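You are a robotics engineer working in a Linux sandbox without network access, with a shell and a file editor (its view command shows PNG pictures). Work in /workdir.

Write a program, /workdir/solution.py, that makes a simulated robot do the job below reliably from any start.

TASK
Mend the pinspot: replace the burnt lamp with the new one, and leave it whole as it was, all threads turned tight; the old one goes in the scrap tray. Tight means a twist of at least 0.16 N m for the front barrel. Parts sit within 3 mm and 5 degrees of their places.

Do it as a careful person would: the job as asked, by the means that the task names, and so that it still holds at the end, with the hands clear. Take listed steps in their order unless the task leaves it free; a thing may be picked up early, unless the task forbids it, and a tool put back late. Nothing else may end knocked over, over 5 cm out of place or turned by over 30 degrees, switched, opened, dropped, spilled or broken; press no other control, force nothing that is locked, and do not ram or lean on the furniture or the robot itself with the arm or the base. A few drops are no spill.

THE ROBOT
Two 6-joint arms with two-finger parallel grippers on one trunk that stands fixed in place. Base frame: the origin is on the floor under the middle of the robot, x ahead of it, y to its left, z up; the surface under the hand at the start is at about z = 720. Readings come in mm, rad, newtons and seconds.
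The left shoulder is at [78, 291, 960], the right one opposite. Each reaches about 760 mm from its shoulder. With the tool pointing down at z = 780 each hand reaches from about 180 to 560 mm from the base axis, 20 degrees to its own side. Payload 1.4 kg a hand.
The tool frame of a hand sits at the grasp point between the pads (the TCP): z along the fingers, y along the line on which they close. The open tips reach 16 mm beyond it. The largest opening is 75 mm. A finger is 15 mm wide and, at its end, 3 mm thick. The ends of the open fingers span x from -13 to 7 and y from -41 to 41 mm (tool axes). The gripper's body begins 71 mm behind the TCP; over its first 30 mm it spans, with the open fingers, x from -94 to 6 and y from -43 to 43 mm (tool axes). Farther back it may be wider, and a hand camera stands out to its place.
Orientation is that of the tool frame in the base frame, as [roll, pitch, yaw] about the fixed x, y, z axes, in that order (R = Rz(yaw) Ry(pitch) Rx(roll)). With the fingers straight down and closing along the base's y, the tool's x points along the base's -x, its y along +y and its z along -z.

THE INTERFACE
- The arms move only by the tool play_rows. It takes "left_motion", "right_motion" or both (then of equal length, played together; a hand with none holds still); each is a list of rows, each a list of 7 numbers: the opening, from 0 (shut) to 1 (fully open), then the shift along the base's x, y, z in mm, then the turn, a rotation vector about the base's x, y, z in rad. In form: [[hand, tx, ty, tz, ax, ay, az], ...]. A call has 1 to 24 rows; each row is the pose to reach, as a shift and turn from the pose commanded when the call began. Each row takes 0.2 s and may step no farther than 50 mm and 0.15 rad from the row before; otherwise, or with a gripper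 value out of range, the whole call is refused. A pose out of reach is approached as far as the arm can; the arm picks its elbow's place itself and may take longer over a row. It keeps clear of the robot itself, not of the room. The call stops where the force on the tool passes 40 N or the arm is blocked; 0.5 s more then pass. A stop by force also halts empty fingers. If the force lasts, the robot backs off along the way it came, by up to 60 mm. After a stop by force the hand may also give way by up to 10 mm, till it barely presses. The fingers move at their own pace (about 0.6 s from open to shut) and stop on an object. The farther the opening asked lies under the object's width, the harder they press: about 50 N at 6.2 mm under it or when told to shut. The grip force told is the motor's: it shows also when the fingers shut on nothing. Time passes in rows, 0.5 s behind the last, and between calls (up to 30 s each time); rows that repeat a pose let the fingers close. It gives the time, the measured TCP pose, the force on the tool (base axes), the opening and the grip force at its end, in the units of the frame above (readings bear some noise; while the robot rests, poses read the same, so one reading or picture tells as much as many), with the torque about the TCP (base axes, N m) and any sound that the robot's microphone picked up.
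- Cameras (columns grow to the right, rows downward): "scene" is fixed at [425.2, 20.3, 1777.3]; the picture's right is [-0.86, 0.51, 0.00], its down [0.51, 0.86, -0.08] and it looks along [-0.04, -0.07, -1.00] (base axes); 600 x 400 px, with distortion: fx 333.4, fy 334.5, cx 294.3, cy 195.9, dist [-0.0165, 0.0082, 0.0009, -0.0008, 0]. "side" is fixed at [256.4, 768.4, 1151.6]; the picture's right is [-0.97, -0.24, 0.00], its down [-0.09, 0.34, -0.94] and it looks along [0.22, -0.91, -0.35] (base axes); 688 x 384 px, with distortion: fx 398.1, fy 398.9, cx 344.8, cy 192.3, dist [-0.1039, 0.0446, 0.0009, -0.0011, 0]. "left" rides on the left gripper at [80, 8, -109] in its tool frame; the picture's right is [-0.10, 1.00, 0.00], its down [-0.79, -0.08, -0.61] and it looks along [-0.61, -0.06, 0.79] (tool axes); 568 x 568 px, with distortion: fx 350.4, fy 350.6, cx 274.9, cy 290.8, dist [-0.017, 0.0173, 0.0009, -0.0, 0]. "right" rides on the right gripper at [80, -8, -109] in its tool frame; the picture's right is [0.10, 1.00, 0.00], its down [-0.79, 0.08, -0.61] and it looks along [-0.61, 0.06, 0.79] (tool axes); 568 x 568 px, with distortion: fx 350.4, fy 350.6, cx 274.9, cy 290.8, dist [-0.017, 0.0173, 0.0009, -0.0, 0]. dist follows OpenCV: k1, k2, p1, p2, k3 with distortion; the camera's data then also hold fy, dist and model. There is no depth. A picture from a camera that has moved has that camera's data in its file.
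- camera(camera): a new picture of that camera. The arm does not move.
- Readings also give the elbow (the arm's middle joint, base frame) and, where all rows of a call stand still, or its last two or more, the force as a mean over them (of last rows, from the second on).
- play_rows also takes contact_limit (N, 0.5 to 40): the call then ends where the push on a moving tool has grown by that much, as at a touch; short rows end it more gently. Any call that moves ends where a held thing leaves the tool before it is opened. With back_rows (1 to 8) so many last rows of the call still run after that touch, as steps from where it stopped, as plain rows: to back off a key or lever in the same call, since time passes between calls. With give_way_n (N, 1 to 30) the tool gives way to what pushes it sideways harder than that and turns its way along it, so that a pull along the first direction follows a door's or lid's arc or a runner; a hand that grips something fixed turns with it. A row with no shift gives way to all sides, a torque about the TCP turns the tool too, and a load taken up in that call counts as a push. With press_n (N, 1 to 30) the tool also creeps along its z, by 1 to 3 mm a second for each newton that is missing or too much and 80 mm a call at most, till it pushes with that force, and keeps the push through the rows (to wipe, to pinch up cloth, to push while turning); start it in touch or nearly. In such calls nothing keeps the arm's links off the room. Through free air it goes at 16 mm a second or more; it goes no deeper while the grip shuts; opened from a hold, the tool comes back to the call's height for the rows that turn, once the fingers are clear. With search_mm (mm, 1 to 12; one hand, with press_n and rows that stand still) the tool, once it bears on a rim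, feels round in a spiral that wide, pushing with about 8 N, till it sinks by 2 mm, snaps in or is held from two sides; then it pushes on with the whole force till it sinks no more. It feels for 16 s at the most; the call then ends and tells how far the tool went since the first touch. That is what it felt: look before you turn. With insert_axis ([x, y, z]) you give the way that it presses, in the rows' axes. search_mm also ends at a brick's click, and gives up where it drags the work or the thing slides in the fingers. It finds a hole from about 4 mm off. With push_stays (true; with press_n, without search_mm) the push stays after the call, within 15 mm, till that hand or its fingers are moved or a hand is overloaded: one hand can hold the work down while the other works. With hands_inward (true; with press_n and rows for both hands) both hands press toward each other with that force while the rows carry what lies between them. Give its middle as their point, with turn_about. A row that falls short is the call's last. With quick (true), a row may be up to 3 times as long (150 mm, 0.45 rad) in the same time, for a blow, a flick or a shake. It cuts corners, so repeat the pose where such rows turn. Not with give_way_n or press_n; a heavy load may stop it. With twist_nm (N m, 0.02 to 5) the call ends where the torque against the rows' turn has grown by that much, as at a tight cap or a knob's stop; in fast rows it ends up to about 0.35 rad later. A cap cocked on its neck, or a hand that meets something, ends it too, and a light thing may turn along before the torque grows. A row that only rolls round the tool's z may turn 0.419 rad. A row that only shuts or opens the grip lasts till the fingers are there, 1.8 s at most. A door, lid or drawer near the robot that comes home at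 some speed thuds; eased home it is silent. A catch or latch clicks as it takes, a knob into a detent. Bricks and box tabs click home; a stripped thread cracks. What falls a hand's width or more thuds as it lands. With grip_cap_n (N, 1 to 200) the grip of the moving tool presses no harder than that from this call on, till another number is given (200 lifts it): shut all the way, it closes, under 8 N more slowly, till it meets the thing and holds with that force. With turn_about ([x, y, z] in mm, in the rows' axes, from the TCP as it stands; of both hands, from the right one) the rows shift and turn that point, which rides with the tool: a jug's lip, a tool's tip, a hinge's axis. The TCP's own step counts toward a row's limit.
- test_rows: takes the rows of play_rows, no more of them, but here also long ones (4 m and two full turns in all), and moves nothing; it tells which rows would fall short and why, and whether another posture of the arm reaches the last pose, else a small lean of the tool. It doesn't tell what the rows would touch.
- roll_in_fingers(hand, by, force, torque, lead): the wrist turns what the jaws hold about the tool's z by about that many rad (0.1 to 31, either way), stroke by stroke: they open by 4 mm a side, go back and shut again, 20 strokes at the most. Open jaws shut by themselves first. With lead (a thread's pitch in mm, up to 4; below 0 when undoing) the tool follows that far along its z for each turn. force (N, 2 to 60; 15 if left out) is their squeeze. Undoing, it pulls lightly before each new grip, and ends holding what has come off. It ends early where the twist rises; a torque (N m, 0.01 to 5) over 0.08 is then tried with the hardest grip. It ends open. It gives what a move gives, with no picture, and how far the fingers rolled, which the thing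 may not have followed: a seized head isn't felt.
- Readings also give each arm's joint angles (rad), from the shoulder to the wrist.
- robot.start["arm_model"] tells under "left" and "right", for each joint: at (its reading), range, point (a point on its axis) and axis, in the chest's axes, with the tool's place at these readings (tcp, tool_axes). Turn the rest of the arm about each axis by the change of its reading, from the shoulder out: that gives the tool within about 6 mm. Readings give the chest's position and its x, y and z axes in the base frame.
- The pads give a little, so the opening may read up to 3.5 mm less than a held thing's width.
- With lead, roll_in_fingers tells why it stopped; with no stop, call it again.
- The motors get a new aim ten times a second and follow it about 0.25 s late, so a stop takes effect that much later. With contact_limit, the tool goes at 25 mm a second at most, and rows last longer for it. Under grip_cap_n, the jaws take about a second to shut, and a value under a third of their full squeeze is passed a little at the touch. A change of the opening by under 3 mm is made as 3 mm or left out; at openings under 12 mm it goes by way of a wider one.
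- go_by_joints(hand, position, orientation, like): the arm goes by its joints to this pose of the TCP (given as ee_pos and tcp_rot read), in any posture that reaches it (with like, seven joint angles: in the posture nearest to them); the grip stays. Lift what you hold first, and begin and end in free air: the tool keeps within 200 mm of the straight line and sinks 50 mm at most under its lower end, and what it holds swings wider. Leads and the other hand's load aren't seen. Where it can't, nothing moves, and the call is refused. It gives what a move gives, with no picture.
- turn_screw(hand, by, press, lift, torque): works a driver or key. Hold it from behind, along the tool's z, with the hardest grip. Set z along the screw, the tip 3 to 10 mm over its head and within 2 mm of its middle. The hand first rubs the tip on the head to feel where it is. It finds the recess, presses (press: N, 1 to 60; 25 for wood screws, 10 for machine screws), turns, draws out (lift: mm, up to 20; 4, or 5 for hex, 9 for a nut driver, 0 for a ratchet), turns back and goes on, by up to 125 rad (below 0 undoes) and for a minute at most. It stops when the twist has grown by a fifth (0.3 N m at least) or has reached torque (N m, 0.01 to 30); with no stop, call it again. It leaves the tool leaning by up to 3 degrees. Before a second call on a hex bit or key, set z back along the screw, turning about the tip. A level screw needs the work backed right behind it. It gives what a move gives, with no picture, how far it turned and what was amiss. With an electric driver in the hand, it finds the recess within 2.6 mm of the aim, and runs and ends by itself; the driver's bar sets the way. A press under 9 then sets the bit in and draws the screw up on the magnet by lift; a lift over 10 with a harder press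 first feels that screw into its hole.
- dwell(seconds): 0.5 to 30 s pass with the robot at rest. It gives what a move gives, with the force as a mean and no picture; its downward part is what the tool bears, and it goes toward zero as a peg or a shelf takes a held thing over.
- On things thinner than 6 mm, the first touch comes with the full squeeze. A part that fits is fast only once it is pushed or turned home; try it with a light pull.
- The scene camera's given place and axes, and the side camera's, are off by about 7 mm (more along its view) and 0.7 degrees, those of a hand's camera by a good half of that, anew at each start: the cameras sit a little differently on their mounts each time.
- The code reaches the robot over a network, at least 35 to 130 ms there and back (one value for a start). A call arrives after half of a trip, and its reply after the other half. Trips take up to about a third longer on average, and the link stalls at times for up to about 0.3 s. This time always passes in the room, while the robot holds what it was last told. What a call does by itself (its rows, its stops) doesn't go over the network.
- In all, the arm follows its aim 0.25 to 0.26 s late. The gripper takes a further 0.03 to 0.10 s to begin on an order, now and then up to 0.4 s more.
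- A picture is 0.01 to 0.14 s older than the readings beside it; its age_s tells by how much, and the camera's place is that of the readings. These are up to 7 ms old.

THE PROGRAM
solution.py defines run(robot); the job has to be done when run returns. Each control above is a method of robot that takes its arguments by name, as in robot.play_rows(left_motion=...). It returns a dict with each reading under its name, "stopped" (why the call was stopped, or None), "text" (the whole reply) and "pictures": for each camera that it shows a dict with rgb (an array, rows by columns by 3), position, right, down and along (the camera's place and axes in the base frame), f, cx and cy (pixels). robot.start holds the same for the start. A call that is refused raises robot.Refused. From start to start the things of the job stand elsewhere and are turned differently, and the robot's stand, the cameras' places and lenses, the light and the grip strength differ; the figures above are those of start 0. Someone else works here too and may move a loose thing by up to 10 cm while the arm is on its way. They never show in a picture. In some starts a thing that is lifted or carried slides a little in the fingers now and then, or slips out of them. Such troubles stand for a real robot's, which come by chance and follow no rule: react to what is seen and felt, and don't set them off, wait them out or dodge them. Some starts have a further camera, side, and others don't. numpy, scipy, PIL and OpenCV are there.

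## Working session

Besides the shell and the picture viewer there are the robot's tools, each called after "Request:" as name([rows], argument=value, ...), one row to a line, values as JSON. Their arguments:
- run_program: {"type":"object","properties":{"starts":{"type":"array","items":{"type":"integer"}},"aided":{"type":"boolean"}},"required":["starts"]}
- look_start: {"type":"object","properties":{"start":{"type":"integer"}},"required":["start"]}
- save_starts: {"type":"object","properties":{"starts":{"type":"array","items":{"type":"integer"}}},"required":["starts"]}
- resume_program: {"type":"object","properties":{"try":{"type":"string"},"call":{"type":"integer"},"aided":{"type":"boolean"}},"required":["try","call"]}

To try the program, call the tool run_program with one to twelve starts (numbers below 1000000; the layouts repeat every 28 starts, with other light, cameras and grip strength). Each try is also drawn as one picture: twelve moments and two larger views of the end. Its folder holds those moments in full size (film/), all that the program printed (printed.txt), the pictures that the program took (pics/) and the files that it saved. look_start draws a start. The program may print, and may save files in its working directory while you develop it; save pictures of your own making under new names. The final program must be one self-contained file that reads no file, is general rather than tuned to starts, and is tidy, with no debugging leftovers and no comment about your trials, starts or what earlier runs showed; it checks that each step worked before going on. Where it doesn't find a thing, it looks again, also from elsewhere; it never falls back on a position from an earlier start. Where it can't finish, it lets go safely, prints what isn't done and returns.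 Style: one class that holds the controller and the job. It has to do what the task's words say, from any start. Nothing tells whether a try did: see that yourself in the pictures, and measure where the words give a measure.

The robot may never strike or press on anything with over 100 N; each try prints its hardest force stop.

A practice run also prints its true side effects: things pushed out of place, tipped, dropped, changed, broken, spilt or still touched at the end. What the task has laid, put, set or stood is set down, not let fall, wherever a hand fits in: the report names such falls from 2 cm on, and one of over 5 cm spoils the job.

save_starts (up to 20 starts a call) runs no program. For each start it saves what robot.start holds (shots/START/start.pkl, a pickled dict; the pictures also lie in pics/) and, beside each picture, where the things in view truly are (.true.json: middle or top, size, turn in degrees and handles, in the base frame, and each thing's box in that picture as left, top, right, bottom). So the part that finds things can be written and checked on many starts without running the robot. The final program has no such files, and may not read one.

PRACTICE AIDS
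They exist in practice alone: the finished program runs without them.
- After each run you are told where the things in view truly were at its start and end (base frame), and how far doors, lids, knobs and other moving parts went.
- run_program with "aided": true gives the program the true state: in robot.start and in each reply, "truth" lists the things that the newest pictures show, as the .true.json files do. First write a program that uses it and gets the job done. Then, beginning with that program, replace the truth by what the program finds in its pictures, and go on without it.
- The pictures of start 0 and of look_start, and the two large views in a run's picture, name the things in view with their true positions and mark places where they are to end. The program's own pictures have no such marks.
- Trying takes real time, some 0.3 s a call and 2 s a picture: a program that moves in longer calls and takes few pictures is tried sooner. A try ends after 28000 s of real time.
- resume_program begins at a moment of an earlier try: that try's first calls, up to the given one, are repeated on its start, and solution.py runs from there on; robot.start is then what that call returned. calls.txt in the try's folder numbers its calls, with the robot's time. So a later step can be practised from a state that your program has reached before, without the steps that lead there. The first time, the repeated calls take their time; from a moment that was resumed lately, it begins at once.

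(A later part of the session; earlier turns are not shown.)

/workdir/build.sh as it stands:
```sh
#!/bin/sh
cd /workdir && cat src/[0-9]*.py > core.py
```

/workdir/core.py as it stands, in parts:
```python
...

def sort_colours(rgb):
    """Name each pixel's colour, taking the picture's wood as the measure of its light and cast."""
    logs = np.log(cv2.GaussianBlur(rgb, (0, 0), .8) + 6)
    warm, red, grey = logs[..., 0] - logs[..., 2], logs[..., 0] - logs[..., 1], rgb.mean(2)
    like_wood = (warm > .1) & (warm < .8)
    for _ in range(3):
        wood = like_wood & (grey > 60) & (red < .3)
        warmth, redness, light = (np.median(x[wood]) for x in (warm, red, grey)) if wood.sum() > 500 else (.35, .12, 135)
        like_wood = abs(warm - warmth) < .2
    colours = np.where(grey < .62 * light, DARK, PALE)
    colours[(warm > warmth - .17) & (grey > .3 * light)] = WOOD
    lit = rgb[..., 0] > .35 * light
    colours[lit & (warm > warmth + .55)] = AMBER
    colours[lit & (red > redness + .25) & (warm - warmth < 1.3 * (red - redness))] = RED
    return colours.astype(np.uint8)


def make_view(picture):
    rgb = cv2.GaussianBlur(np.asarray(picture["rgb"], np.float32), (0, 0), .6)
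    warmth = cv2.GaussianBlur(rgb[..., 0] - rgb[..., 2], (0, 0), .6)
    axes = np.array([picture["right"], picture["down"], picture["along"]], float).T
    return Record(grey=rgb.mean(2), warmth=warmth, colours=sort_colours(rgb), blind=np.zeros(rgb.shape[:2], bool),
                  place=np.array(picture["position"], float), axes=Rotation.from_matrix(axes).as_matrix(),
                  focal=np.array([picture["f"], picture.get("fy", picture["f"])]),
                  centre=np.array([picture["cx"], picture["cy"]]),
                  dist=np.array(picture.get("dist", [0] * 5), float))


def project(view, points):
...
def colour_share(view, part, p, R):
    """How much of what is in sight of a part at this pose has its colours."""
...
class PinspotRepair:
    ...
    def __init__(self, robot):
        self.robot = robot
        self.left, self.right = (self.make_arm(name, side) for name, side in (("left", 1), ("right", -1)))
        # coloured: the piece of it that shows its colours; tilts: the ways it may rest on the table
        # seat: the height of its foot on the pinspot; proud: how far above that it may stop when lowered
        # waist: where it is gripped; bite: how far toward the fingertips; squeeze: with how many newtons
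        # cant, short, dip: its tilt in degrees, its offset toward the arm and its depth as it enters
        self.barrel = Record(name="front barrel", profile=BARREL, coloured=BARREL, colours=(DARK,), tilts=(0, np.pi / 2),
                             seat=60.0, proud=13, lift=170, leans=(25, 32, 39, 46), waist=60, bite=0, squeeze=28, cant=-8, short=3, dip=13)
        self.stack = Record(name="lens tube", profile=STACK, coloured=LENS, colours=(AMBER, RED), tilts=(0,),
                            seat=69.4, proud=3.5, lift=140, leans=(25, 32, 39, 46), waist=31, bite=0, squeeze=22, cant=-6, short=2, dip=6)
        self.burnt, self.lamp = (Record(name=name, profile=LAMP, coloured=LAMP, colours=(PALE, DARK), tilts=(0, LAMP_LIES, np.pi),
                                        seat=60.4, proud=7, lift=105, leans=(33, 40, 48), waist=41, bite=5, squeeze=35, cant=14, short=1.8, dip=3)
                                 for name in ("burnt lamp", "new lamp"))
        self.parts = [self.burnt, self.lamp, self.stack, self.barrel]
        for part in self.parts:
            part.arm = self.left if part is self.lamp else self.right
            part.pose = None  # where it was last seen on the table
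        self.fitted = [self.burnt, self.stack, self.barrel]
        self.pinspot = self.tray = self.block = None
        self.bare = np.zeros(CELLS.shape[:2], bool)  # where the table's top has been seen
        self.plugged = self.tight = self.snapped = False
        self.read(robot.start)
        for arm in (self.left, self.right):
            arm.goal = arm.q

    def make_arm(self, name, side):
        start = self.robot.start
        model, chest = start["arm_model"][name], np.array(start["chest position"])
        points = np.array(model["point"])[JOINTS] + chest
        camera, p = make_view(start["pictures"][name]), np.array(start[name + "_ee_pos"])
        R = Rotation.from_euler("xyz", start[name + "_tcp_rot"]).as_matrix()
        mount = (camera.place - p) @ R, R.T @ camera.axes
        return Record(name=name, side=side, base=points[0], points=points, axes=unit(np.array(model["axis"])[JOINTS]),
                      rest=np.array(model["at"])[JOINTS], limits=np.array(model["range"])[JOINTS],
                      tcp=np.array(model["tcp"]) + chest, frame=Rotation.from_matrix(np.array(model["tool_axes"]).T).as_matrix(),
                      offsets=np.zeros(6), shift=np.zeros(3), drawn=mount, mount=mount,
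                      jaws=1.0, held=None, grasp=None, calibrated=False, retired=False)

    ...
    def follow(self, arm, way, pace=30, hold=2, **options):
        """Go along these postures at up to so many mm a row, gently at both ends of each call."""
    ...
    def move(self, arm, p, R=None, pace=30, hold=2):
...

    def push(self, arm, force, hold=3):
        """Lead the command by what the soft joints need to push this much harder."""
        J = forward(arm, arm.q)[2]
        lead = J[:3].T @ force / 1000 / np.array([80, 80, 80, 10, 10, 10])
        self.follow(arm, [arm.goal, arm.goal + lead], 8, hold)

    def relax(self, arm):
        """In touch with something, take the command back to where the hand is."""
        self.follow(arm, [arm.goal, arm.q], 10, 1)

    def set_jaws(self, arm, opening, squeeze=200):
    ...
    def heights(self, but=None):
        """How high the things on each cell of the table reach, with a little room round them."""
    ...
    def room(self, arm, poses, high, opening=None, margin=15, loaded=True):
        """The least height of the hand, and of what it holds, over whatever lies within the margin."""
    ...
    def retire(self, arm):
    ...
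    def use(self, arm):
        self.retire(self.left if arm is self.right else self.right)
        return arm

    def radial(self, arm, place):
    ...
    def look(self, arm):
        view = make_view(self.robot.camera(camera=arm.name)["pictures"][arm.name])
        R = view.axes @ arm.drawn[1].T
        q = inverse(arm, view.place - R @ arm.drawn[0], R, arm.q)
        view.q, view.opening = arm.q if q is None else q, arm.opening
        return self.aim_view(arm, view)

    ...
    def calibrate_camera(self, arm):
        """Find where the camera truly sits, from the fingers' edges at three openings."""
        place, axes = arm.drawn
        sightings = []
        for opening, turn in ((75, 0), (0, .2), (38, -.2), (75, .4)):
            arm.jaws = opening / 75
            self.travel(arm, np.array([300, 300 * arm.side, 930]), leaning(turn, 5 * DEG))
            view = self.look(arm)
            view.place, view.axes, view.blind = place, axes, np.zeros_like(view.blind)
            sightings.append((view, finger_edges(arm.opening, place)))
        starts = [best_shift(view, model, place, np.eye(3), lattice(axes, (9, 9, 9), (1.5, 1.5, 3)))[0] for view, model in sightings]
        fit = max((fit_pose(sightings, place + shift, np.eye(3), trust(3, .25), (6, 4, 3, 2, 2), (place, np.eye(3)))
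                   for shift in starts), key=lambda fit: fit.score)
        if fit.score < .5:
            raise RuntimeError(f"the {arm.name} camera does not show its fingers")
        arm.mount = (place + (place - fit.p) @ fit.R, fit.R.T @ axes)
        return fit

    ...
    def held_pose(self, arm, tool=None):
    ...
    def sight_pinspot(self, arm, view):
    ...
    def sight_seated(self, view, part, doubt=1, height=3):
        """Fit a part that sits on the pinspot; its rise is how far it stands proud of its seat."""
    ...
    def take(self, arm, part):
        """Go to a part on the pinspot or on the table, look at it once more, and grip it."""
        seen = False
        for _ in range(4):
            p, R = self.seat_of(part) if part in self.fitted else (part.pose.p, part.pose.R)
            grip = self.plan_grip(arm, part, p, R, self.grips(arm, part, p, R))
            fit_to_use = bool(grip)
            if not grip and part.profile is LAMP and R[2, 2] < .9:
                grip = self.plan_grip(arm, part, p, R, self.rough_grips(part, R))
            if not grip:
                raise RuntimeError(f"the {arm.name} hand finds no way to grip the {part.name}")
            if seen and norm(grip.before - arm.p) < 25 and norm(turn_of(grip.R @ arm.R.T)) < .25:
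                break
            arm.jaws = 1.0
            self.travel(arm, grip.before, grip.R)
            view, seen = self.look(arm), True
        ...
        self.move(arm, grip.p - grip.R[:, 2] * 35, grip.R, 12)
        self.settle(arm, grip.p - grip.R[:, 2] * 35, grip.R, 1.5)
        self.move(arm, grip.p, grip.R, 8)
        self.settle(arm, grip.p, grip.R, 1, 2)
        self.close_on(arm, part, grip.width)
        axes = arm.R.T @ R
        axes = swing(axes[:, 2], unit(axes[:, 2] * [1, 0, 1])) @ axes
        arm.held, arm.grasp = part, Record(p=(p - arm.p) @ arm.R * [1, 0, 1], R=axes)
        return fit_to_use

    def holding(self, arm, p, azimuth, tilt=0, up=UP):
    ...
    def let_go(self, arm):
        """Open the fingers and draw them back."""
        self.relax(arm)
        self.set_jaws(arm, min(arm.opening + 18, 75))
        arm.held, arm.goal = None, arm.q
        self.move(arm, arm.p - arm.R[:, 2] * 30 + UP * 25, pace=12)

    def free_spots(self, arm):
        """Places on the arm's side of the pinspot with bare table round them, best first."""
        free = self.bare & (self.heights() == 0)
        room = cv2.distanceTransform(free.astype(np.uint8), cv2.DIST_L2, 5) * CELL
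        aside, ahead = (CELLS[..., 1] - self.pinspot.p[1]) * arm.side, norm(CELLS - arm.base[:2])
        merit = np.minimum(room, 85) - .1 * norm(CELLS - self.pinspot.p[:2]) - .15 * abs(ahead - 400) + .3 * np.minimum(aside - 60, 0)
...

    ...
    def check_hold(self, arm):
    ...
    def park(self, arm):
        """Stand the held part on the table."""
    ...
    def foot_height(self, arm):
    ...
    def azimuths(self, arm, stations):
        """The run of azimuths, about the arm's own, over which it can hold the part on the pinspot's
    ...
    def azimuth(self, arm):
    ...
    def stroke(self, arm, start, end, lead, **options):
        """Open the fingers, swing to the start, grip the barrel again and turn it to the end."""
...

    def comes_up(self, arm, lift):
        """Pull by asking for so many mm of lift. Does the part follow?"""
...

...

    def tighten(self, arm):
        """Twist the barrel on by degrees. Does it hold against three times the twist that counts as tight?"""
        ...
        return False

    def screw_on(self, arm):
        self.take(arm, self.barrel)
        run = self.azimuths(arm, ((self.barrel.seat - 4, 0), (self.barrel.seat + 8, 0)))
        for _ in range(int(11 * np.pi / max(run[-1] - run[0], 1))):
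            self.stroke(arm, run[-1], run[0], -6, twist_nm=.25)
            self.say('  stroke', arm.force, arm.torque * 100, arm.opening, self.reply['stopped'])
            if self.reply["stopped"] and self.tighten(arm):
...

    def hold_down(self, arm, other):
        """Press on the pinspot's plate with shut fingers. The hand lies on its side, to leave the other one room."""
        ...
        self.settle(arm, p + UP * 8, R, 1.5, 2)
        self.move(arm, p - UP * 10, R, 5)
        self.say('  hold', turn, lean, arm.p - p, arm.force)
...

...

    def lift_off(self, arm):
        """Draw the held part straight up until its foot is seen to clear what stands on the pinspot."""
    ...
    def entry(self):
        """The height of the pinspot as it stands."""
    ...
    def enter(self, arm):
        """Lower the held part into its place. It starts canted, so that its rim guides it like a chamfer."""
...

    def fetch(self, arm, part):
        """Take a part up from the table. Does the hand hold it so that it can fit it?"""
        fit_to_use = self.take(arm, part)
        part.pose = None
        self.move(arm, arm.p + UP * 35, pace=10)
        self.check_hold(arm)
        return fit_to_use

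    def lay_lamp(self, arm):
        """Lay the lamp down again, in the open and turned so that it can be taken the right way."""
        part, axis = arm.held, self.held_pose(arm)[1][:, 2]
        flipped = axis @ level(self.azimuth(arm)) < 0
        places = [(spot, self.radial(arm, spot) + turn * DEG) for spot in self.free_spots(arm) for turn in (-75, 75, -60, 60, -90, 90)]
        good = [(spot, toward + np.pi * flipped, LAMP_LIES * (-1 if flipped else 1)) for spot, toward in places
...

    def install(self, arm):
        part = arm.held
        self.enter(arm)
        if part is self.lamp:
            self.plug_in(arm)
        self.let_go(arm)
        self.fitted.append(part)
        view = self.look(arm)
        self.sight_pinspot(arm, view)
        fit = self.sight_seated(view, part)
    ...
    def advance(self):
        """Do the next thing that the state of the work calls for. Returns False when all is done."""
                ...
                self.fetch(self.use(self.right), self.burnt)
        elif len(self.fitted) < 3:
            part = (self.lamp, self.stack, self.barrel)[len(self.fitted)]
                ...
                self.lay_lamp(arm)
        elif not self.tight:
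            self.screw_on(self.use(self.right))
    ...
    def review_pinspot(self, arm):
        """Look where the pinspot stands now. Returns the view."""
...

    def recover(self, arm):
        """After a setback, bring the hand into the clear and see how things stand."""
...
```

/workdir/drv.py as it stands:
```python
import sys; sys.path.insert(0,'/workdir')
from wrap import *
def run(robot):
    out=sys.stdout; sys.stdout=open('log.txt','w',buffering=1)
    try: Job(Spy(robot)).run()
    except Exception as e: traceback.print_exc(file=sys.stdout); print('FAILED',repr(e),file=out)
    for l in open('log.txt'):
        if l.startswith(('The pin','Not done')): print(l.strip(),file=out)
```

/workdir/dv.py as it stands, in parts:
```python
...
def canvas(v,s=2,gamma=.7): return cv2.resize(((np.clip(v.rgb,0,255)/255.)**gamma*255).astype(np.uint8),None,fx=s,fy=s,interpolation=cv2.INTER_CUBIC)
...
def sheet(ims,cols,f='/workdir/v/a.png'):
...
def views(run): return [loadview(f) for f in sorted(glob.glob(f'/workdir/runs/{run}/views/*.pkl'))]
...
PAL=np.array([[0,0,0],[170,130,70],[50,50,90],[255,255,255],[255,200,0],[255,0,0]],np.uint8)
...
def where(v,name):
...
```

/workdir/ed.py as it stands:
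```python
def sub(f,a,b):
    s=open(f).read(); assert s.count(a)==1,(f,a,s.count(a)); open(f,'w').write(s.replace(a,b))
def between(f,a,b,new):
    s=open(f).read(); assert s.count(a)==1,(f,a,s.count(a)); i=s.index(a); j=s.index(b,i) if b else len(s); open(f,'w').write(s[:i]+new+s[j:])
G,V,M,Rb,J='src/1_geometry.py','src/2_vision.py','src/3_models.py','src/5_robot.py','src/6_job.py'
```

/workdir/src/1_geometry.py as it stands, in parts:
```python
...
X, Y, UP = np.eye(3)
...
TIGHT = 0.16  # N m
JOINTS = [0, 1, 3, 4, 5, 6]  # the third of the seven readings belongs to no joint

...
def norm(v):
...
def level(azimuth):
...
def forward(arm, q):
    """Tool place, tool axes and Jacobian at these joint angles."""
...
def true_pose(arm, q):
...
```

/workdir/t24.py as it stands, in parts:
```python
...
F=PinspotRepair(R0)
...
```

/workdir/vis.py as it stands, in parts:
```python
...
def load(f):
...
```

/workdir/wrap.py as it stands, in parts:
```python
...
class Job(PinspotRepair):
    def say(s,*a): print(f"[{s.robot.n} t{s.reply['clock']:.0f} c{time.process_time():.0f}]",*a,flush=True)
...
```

View /workdir/v/a.png

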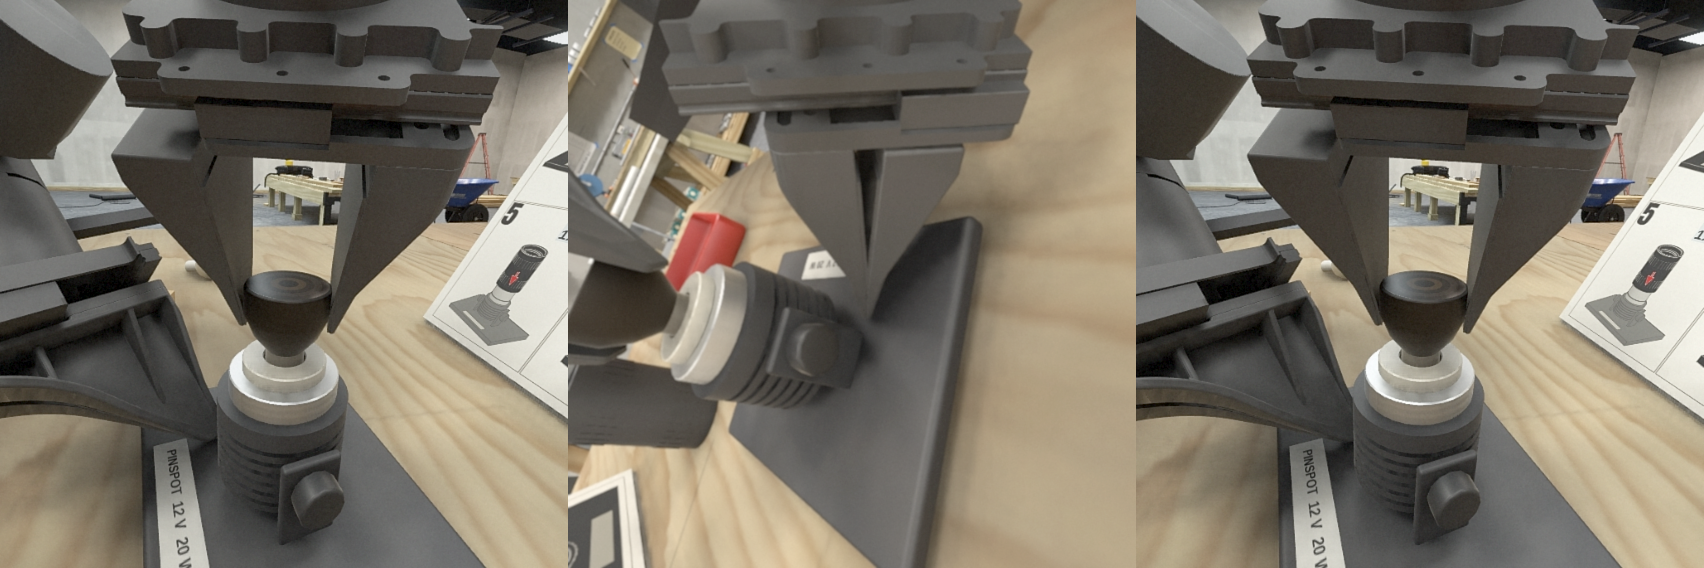

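```bash
cd /workdir; python - <<'E'
from ed import *
between(Rb,"    def push(self","    def relax(self",'''    def push(self, arm, force, straight=.75):
        """Lead the command so that the soft joints push this much harder upward, unless the lead grows too long.
        A straight lead is short but also pushes sideways; one along the joints' give does not."""
        J = forward(arm, arm.q)[2]
        lead = force * (straight * np.linalg.solve(J, [0, 0, 2.5, 0, 0, 0]) + (1 - straight) * J[2] / STIFFNESS)
        if norm(true_pose(arm, arm.goal + lead)[0] - arm.p) > 92:
            return False
        self.follow(arm, [arm.goal, arm.goal + lead], 8, 3)
        return True

''')
sub(G,"JOINTS = [","STIFFNESS = np.array([80e3, 80e3, 80e3, 10e3, 10e3, 10e3])  # of the joints, in N mm a radian\nJOINTS = [")
sub(Rb,"calibrated=False, retired=False)","calibrated=False, retired=False, regrip=False)")
sub(Rb,"""        self.retire(self.left if arm is self.right else self.right)
        return arm""","""        self.retire(self.left if arm is self.right else self.right)
        self.working = arm
        return arm""")
sub(Rb,"        self.pinspot = self.tray = self.block = None\n","        self.pinspot = self.tray = self.block = None\n        self.working = self.left\n")
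sub(Rb,"waist=31, bite=0, squeeze=22","waist=29, bite=0, squeeze=26")
between(J,"    def comes_up(self","    def tighten(self",'''    def comes_up(self, arm):
        """Pull lightly. Does the held part follow?"""
        before = self.foot_height(arm)
        self.relax(arm)
        self.push(arm, 6.5, 0)
        self.say('  pull', round(self.foot_height(arm) - before, 1), arm.force, arm.opening)
        return self.foot_height(arm) > before + 4

    def strokes(self, arm):
        """The azimuths between which the hand can turn the barrel."""
        run = self.azimuths(arm, ((self.barrel.seat - 4, 0), (self.barrel.seat + 20, 0)))
        if len(run) < 9:
            raise RuntimeError(f"the {arm.name} arm does not reach round the pinspot")
        return run[0], run[-1]

    def unscrew(self, arm):
        start, end = self.strokes(arm)
        self.tight = False
        for turned in np.arange(end - start, 11 * np.pi, end - start):
            self.stroke(arm, start, end, 4)
            if turned > 4 * np.pi and self.comes_up(arm):
                return
        raise RuntimeError("the front barrel does not come off")

''')
between(J,"        run = self.azimuths(arm, ((self.barrel.seat - 4, 0), (self.barrel.seat + 8, 0)))","            self.say('  stroke'",'''        end, start = self.strokes(arm)
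        for _ in np.arange(0, 11 * np.pi, start - end):
            self.stroke(arm, start, end, -6, twist_nm=.25)
''')
between(J,"        self.move(arm, p - UP * 10, R, 5)","    def lift_off(self",'''        self.move(arm, p - UP * 3, R, 5)
        for _ in range(4):
            self.push(arm, -4, .4)
        self.say('  hold', tip, turn, lean, arm.p - p, arm.force)
        if arm.force[2] < 6 or abs(arm.p[2] - p[2]) > 10:
            raise RuntimeError(f"the {arm.name} hand does not bear on the pinspot's plate")

    def withdraw(self, arm):
        """Ease off, and draw the hand back from what it was at."""
        self.relax(arm)
        self.move(arm, arm.p - arm.R[:, 2] * 45 + UP * 25, pace=12)

    def unplug(self, arm):
        """Pull the lamp out of its socket while the other hand holds the pinspot down."""
        self.hold_down(self.left, arm)
        before = self.foot_height(arm)
        while self.foot_height(arm) < before + 8 and self.push(arm, 3.5):
            self.say('  unplug', round(self.foot_height(arm) - before, 1), arm.force, arm.opening)
            self.check_hold(arm)
        if self.foot_height(arm) < before + 8 or arm.force[2] < -10:
            self.relax(arm)
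            raise RuntimeError("the burnt lamp does not come out")
        self.withdraw(self.left)

    def plug_in(self, arm):
        """Press the lamp home until it snaps in, and try it with a light pull."""
        self.snapped = False
        while not self.snapped and self.foot_height(arm) > self.lamp.seat - 12 and self.push(arm, -4):
            self.say('  plug', round(self.foot_height(arm), 1), arm.force, arm.opening, self.snapped)
        if self.comes_up(arm):
            self.fitted.pop()
            raise RuntimeError("the new lamp does not snap in")
        self.plugged = True

''')
between(J,"        self.relax(arm)\n        self.set_jaws(arm, min(arm.opening + 18","    def free_spots",'''        self.relax(arm)
        self.set_jaws(arm, min(arm.opening + 18, 75))
        arm.held, arm.goal, arm.regrip = None, arm.q, False
        self.move(arm, arm.p - arm.R[:, 2] * 35 + UP * 25, pace=12)

''')
sub(J,"            if run:\n                break\n        else:","            if len(run) > 4 + 3 * sense:\n                break\n        else:")
sub(J,'''        part, axis = arm.held, self.held_pose(arm)[1][:, 2]
        flipped = axis @ level(self.azimuth(arm)) < 0
''','''        part, flipped = arm.held, arm.grasp.R[0, 2] > 0
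''')
between(J,"    def install(self","        view = self.look(arm)\n        self.sight_pinspot(arm, view)\n        fit = self.sight_seated",'''    def install(self, arm):
        part = arm.held
        if part not in self.fitted:
            self.enter(arm)
            self.fitted.append(part)
        if part is self.lamp:
            self.plug_in(arm)
        self.let_go(arm)
''')
between(J,"        elif len(self.fitted) < 3:","        elif not self.tight:",'''        elif self.lamp in self.fitted and not self.plugged:
            self.take(self.use(self.left), self.lamp)
            self.install(self.left)
        elif len(self.fitted) < 3:
            part = (self.lamp, self.stack, self.barrel)[len(self.fitted)]
            arm = self.use(part.arm)
            if not arm.held:
                self.fetch(arm, part)
            elif not arm.regrip:
                self.install(arm)
            elif part is self.lamp:
                self.lay_lamp(arm)
            else:
                self.park(arm)
''')
between(J,"    def fetch(self","    def lay_lamp(self",'''    def fetch(self, arm, part):
        """Take a part up from the table."""
        self.take(arm, part)
        part.pose = None
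        self.move(arm, arm.p + UP * 35, pace=10)
        self.check_hold(arm)

''')
sub(J,"            fit_to_use = bool(grip)\n","            arm.regrip = not grip\n")
sub(J,"        return fit_to_use\n","")
between(J,"    def recover(self","def run(robot)",'''    def get_clear(self, arm):
        """After a setback, bring the hand into the clear. Returns the part that it has lost, if any."""
        part = arm.held
        self.relax(arm)
        if part and arm.opening > 10:
            arm.regrip = True
            on_pinspot = norm((self.held_pose(arm)[0] - self.pinspot.p)[:2]) < 25
            if part in self.fitted or on_pinspot and self.foot_height(arm) < part.seat + part.proud:
                self.fitted += [part] * (part not in self.fitted)
                self.let_go(arm)
            elif on_pinspot and self.foot_height(arm) < self.entry() + 10:
                self.lift_off(arm)
            return None
        if arm.jaws == 0 and arm.opening > 3:
            self.set_jaws(arm, min(arm.opening + 18, 75))
        arm.held, arm.regrip = None, False
        if self.room(arm, [(arm.p, arm.R)], self.heights()) < 15:
            self.withdraw(arm)
        return part

    def recover(self):
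        """Get both hands clear, and see how things stand on the pinspot."""
        lost = [self.get_clear(arm) for arm in (self.left, self.right) if not arm.retired]
        arm = self.use(self.working)
        if arm.calibrated:
            view = self.review_pinspot(arm)
            for part in lost:
                if part and part not in self.fitted:
                    fit, part.pose = self.sight_seated(view, part), None
                    self.say('  fell back?', round(fit.score, 2), fit.count, round(fit.rise, 1), round(colour_share(view, part, fit.p, fit.R), 2))
                    if fit.score > .55:
                        self.fitted.append(part)

    def run(self):
        setbacks, upset = 0, False
        while setbacks < 6:
            try:
                if upset:
                    self.recover()
                upset = False
                if not self.advance():
                    print("The pinspot is mended.")
                    return
            except (RuntimeError, self.robot.Refused) as trouble:
                print(f"Setback: {trouble}.")
                setbacks, upset = setbacks + 1, True


''')
E
./build.sh; cp drv.py solution.py; python -c "import wrap"; cat > t28.py <<'E'
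from t24 import *
ims=[]
for run in ('033_start9','033_start10'):
  for v in views(run):
    T=v.d['truth']
    if v.d['held'] is None and v.d['arm']=='left' and 'new lamp' in T and T['new lamp']['centre'][2]>795:
        p=v.d['pinspot'].p+UP*90; u=project(v,p); print(v.name,colour_share(v,F.lamp,v.d['pinspot'].p+UP*60.4,np.eye(3)))
        ims+=[canvas(v,1)[::-1,::-1][::2,::2],PAL[v.colours][::-2,::-2]]
sheet(ims,4)
E
python t28.py
```

```text
260 0.000326477309826967
356 0.6407132768361582
```

View /workdir/v/a.png

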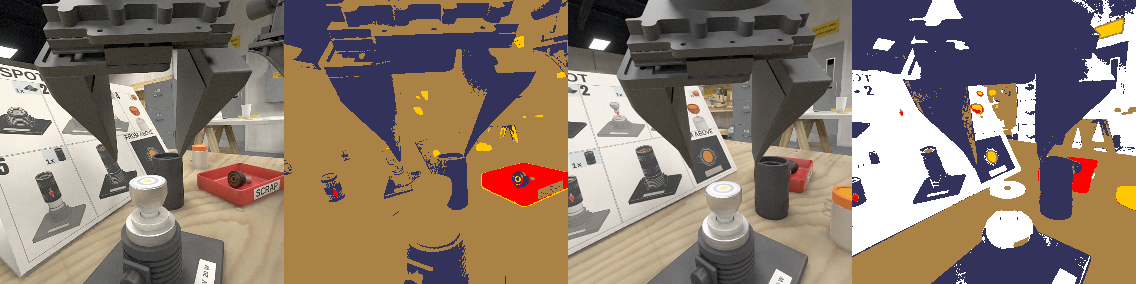

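```bash
cd /workdir; cat > t29.py <<'E'
from dv import *
def est(rgb,mask=None):
    rgb=cv2.GaussianBlur(np.float32(rgb),(0,0),.6)
    logs = np.log(cv2.GaussianBlur(rgb, (0, 0), .8) + 6)
    warm, red, grey = logs[..., 0] - logs[..., 2], logs[..., 0] - logs[..., 1], rgb.mean(2)
    like = (warm > .1) & (warm < .8)
    for _ in range(3):
        wood = like & (grey > 60) & (red < .3)
        w,r,l=(np.median(x[wood]) for x in (warm, red, grey)); like=abs(warm-w)<.2
    return w,r,l
for run in ('033_start9','033_start10','033_start15','033_start19'):
    D={'left':[],'right':[]}
    for f in sorted(glob.glob(f'runs/{run}/views/*.pkl')):
        d=pickle.load(open(f,'rb')); D[d['arm']].append(est(d['pic']['rgb'][::2,::2]))
    for k,x in D.items():
        x=np.array(x); print(run[4:],k[0],'first',(x[:5,0]*100).astype(int),'all',(np.percentile(x[:,0],[0,10,50,90,100])*100).astype(int),'red',(np.percentile(x[:,1],[0,50,100])*100).astype(int),'light',np.percentile(x[:,2],[0,10,50,90,100]).astype(int))
E
python t29.py
```

```text
start9 l first [40 40 41 40 41] all [11 20 41 41 42] red [ 3 13 14] light [100 114 126 143 158]
start9 r first [41 41 41 41 41] all [11 38 40 42 42] red [ 4 14 15] light [ 97 111 124 134 179]
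start10 l first [35 35 36 35 37] all [35 36 37 37 38] red [12 13 13] light [117 127 136 150 158]
start10 r first [32 33 33 33 33] all [29 30 33 33 35] red [ 9 10 11] light [111 128 137 147 165]
start15 l first [43 43 44 44 45] all [43 43 45 45 46] red [12 13 14] light [107 118 132 142 158]
start15 r first [38 39 39 38 39] all [35 36 39 40 40] red [10 11 12] light [124 135 142 152 157]
start19 l first [37 37 36 37 37] all [ 9 36 38 38 39] red [ 1 12 12] light [100 125 139 153 157]
start19 r first [44 44 44 43 44] all [14 42 44 45 46] red [ 5 15 16] light [120 132 144 158 197]
```

```bash
cd /workdir; python - <<'E'
from ed import *
between(V,"def sort_colours(","    colours = np.where(grey",'''def sort_colours(rgb, warmth):
    """Name each pixel's colour, taking the picture's wood, of about this warmth, as the measure of its light and cast."""
    logs = np.log(cv2.GaussianBlur(rgb, (0, 0), .8) + 6)
    warm, red, grey = logs[..., 0] - logs[..., 2], logs[..., 0] - logs[..., 1], rgb.mean(2)
    redness, light = warmth / 3, 135
    for width in (.15, .1, .1):
        wood = (abs(warm - warmth) < width) & (grey > 60) & (red < .3)
        if wood.sum() > 5000:
            warmth, redness, light = (np.median(x[wood]) for x in (warm, red, grey))
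''')
sub(V,"    return colours.astype(np.uint8)","    return colours.astype(np.uint8), warmth")
sub(V,"def make_view(picture):","def make_view(picture, wood=.4):")
sub(V,"    return Record(grey=rgb.mean(2), warmth=warmth, colours=sort_colours(rgb), blind","    colours, wood = sort_colours(rgb, wood)\n    return Record(grey=rgb.mean(2), warmth=warmth, colours=colours, wood=wood, blind")
sub(Rb,"""["pictures"][arm.name])
        R = view.axes""","""["pictures"][arm.name], arm.wood)
        arm.wood += (view.wood - arm.wood) / 4
        R = view.axes""")
sub(Rb,"drawn=mount, mount=mount,","drawn=mount, mount=mount, wood=camera.wood,")
E
./build.sh; python - <<'E'
from dv import *
print([ (int(100*make_view(s['pictures']['left']).wood),int(100*make_view(s['pictures']['right']).wood)) for s in (pickle.load(open(f,'rb')) for f in sorted(glob.glob('shots/*/start.pkl')))])
E
python t28.py
```

```text
[(37, 44), (33, 42), (36, 32), (37, 40), (27, 43), (40, 37), (43, 37), (44, 38), (39, 42), (37, 33), (40, 44), (38, 43), (40, 35), (39, 40), (32, 42), (41, 39), (42, 36), (38, 47), (47, 45), (33, 40), (43, 38), (37, 34), (31, 38), (39, 26), (36, 36), (32, 38), (39, 43), (41, 40)]
260 0.6831537708129285
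356 0.644774011299435
```

Request:
run_program(starts=[7,13,14,15,19,27,16,17], aided=true)

```text
start 7: the program ran to its end; ended at 903 s after 438 calls; force stops 1, the hardest at 45 N; side effects: none; picture: runs/036_start7/film.png
truly, at the start (base frame, mm): amber filter lens middle [505.0, 30.0, 848.0], turned -90.0 degrees; new lamp middle [495.0, 205.0, 734.0], turned -145.0 degrees; front barrel middle [505.0, 30.0, 826.0], turned -90.0 degrees; scrap tray top [400.0, -177.0, 724.0], turned -86.0 degrees; scrap tray middle [400.0, -177.0, 736.0], turned -86.0 degrees; pinspot body middle [505.0, 30.0, 758.0], turned -90.0 degrees; lamp block middle [517.0, 294.0, 729.0], turned -99.0 degrees
truly, at the end (base frame, mm): lens tube middle [503.0, 28.0, 817.0], turned -86.0 degrees; amber filter lens middle [503.0, 28.0, 848.0], turned -85.0 degrees; new lamp middle [503.0, 28.0, 804.0], turned 119.0 degrees; front barrel middle [503.0, 28.0, 826.0], turned -45.0 degrees; burnt lamp middle [395.0, -184.0, 738.0], turned 157.0 degrees; scrap tray top [396.0, -180.0, 724.0], turned -88.0 degrees; scrap tray middle [396.0, -180.0, 736.0], turned -88.0 degrees; lamp block middle [517.0, 294.0, 729.0], turned -99.0 degrees
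The pinspot is mended.

start 13: the program ran to its end; ended at 630 s after 320 calls; force stops 0; side effects: none; picture: runs/036_start13/film.png
truly, at the start (base frame, mm): amber filter lens middle [505.0, -70.0, 848.0], turned -90.0 degrees; new lamp middle [377.0, 82.0, 734.0], turned -5.0 degrees; front barrel middle [505.0, -70.0, 826.0], turned -90.0 degrees; scrap tray top [450.0, -357.0, 724.0], turned -88.0 degrees; pinspot body middle [505.0, -70.0, 758.0], turned -90.0 degrees; scrap tray middle [450.0, -357.0, 736.0], turned -88.0 degrees
truly, at the end (base frame, mm): lens tube middle [505.0, -69.0, 817.0], turned -92.0 degrees; amber filter lens middle [506.0, -69.0, 848.0], turned -90.0 degrees; new lamp middle [505.0, -70.0, 804.0], turned 133.0 degrees; front barrel middle [486.0, -181.0, 748.0], turned 71.0 degrees; burnt lamp middle [445.0, -362.0, 738.0], turned -177.0 degrees; scrap tray top [454.0, -366.0, 724.0], turned -91.0 degrees; pinspot body middle [505.0, -70.0, 758.0], turned -90.0 degrees; scrap tray middle [454.0, -366.0, 736.0], turned -91.0 degrees; pinspot leaflet middle [811.0, -141.0, 853.0], turned -107.0 degrees; lamp block middle [687.0, 138.0, 729.0], turned -79.0 degrees

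start 14: the program ran to its end; ended at 810 s after 410 calls; force stops 0; side effects: none; picture: runs/036_start14/film.png
truly, at the start (base frame, mm): amber filter lens middle [405.0, 30.0, 848.0], turned -90.0 degrees; new lamp middle [407.0, 350.0, 733.0], turned 129.0 degrees; front barrel middle [405.0, 30.0, 826.0], turned -90.0 degrees; scrap tray top [347.0, -256.0, 724.0], turned -100.0 degrees; lamp block middle [330.0, 243.0, 729.0], turned -114.0 degrees; pinspot body middle [405.0, 30.0, 758.0], turned -90.0 degrees; scrap tray middle [347.0, -256.0, 736.0], turned -100.0 degrees; pinspot leaflet middle [683.0, -55.0, 853.0], turned -95.0 degrees
truly, at the end (base frame, mm): lens tube middle [405.0, 30.0, 817.0], turned -91.0 degrees; amber filter lens middle [404.0, 29.0, 848.0], turned -89.0 degrees; new lamp middle [405.0, 30.0, 804.0], turned 143.0 degrees; front barrel middle [405.0, 30.0, 826.0], turned -77.0 degrees; burnt lamp middle [352.0, -257.0, 738.0], turned 173.0 degrees; scrap tray top [352.0, -255.0, 724.0], turned -98.0 degrees; lamp block middle [330.0, 243.0, 729.0], turned -114.0 degrees; scrap tray middle [352.0, -255.0, 736.0], turned -98.0 degrees
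The pinspot is mended.

start 15: the program ran to its end; ended at 505 s after 249 calls; force stops 0; side effects: none; picture: runs/036_start15/film.png
truly, at the start (base frame, mm): amber filter lens middle [505.0, 30.0, 848.0], turned -90.0 degrees; new lamp middle [525.0, 167.0, 734.0], turned 132.0 degrees; front barrel middle [505.0, 30.0, 826.0], turned -90.0 degrees; scrap tray top [471.0, -205.0, 724.0], turned -105.0 degrees; pinspot body middle [505.0, 30.0, 758.0], turned -90.0 degrees; scrap tray middle [471.0, -205.0, 736.0], turned -105.0 degrees
truly, at the end (base frame, mm): lens tube middle [469.0, -371.0, 747.0], turned -143.0 degrees; amber filter lens middle [469.0, -372.0, 778.0], turned -142.0 degrees; new lamp middle [525.0, 167.0, 734.0], turned 132.0 degrees; front barrel middle [374.0, -65.0, 766.0], turned -73.0 degrees; burnt lamp middle [465.0, -216.0, 737.0], turned -69.0 degrees; scrap tray top [471.0, -205.0, 724.0], turned -105.0 degrees; scrap tray middle [471.0, -205.0, 736.0], turned -105.0 degrees; pinspot body middle [505.0, 30.0, 758.0], turned -90.0 degrees; pinspot leaflet middle [784.0, -25.0, 853.0], turned -83.0 degrees

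start 19: the program ran to its end; ended at 957 s after 496 calls; force stops 0; side effects: ps lamp is still touched; picture: runs/036_start19/film.png
truly, at the start (base frame, mm): amber filter lens middle [505.0, -120.0, 848.0], turned -90.0 degrees; new lamp middle [439.0, 115.0, 734.0], turned -162.0 degrees; front barrel middle [505.0, -120.0, 826.0], turned -90.0 degrees; scrap tray top [448.0, -441.0, 724.0], turned -113.0 degrees; pinspot body middle [505.0, -120.0, 758.0], turned -90.0 degrees; scrap tray middle [448.0, -441.0, 736.0], turned -113.0 degrees
truly, at the end (base frame, mm): lens tube middle [578.0, -319.0, 747.0], turned -87.0 degrees; amber filter lens middle [578.0, -318.0, 778.0], turned -86.0 degrees; new lamp middle [502.0, -123.0, 804.0], turned 85.0 degrees; front barrel middle [472.0, -277.0, 766.0], turned -91.0 degrees; burnt lamp middle [452.0, -438.0, 738.0], turned 151.0 degrees; scrap tray top [448.0, -441.0, 724.0], turned -113.0 degrees; pinspot body middle [502.0, -123.0, 758.0], turned -93.0 degrees; pinspot leaflet middle [740.0, -201.0, 853.0], turned -79.0 degrees; lamp block middle [676.0, 95.0, 729.0], turned -119.0 degrees; scrap tray middle [448.0, -441.0, 736.0], turned -113.0 degrees

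start 27: the program ran to its end; ended at 391 s after 200 calls; force stops 0; side effects: ps filter is still touched; picture: runs/036_start27/film.png
truly, at the start (base frame, mm): amber filter lens middle [505.0, 30.0, 848.0], turned -90.0 degrees; new lamp middle [397.0, 363.0, 733.0], turned -167.0 degrees; front barrel middle [505.0, 30.0, 826.0], turned -90.0 degrees; scrap tray top [644.0, -264.0, 724.0], turned -94.0 degrees; lamp block middle [439.0, 334.0, 729.0], turned -76.0 degrees; pinspot body middle [505.0, 30.0, 758.0], turned -90.0 degrees
truly, at the end (base frame, mm): lens tube middle [505.0, 30.0, 817.0], turned -96.0 degrees; amber filter lens middle [421.0, -25.0, 921.0], turned -94.0 degrees; new lamp middle [397.0, 363.0, 733.0], turned -167.0 degrees; front barrel middle [449.0, -127.0, 766.0], turned -53.0 degrees; burnt lamp middle [505.0, 30.0, 804.0], turned -90.0 degrees; scrap tray top [644.0, -264.0, 724.0], turned -94.0 degrees; pinspot body middle [505.0, 30.0, 758.0], turned -90.0 degrees; lamp block middle [439.0, 334.0, 729.0], turned -76.0 degrees; scrap tray middle [644.0, -264.0, 736.0], turned -94.0 degrees; pinspot leaflet middle [803.0, 137.0, 853.0], turned -73.0 degrees

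start 16: the program ran to its end; ended at 515 s after 256 calls; force stops 1, the hardest at 44 N; side effects: none; picture: runs/036_start16/film.png
truly, at the start (base frame, mm): amber filter lens middle [455.0, -20.0, 848.0], turned -90.0 degrees; new lamp middle [509.0, 201.0, 734.0], turned 162.0 degrees; front barrel middle [455.0, -20.0, 826.0], turned -90.0 degrees; scrap tray top [500.0, -230.0, 724.0], turned -123.0 degrees; lamp block middle [422.0, 317.0, 729.0], turned -90.0 degrees; pinspot body middle [455.0, -20.0, 758.0], turned -90.0 degrees; scrap tray middle [500.0, -230.0, 736.0], turned -123.0 degrees
truly, at the end (base frame, mm): lens tube middle [465.0, -403.0, 747.0], turned -143.0 degrees; amber filter lens middle [465.0, -403.0, 778.0], turned -142.0 degrees; new lamp middle [504.0, 206.0, 733.0], turned 167.0 degrees; front barrel middle [362.0, -173.0, 766.0], turned -82.0 degrees; burnt lamp middle [499.0, -257.0, 737.0], turned -48.0 degrees; scrap tray top [500.0, -230.0, 724.0], turned -123.0 degrees; lamp block middle [422.0, 317.0, 729.0], turned -90.0 degrees; pinspot body middle [455.0, -20.0, 758.0], turned -90.0 degrees; pinspot leaflet middle [750.0, -26.0, 853.0], turned -91.0 degrees; scrap tray middle [500.0, -230.0, 736.0], turned -123.0 degrees

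start 17: the program ran to its end; ended at 1088 s after 559 calls; force stops 0; side effects: none; picture: runs/036_start17/film.png
truly, at the start (base frame, mm): amber filter lens middle [505.0, 30.0, 848.0], turned -90.0 degrees; new lamp middle [584.0, 153.0, 734.0], turned -142.0 degrees; front barrel middle [505.0, 30.0, 826.0], turned -90.0 degrees; scrap tray top [506.0, -167.0, 724.0], turned -105.0 degrees; scrap tray middle [506.0, -167.0, 736.0], turned -105.0 degrees; pinspot body middle [505.0, 30.0, 758.0], turned -90.0 degrees; lamp block middle [513.0, 337.0, 729.0], turned -72.0 degrees
truly, at the end (base frame, mm): amber filter lens middle [505.0, 30.0, 848.0], turned -94.0 degrees; new lamp middle [504.0, 30.0, 804.0], turned 159.0 degrees; front barrel middle [504.0, 30.0, 826.0], turned -37.0 degrees; burnt lamp middle [513.0, -187.0, 738.0], turned -11.0 degrees; scrap tray top [506.0, -167.0, 724.0], turned -105.0 degrees; pinspot body middle [504.0, 30.0, 758.0], turned -91.0 degrees; scrap tray middle [506.0, -167.0, 736.0], turned -105.0 degrees; pinspot leaflet middle [822.0, -36.0, 853.0], turned -99.0 degrees; lamp block middle [513.0, 337.0, 729.0], turned -72.0 degrees
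```

```bash
cd /workdir; ls; wc -l src/*.py; ls runs | tail -20
```

```text
__pycache__
build.sh
cal0.pkl
cal3.pkl
calib.pkl
core.py
dev.py
drv.py
dv.py
ed.py
fing.pkl
fit.py
kin.py
mont.py
mount.pkl
pics
prof.py
runs
sfm.py
shots
solution.py
src
src_ctx3
start0
summ.py
t1.py
t10.py
t11.py
t12.py
t13.py
t14.py
t15.py
t16.py
t17.py
t18.py
t19.py
t2.py
t20.py
t21.py
t22.py
t22b.py
t23.py
t24.py
t25.py
t26.py
t27.py
t28.py
t29.py
t3.py
t4.py
t5.py
t6.py
t7.py
t8.py
t9.py
v
v0.pkl
vis.py
wrap.py
  113 src/1_geometry.py
  195 src/2_vision.py
  236 src/3_models.py
  339 src/5_robot.py
  619 src/6_job.py
 1502 total
031_start1
032_start0
033_start10
033_start13
033_start14
033_start15
033_start19
033_start27
033_start7
033_start9
034_start14
035_start14
036_start13
036_start14
036_start15
036_start16
036_start17
036_start19
036_start27
036_start7
```

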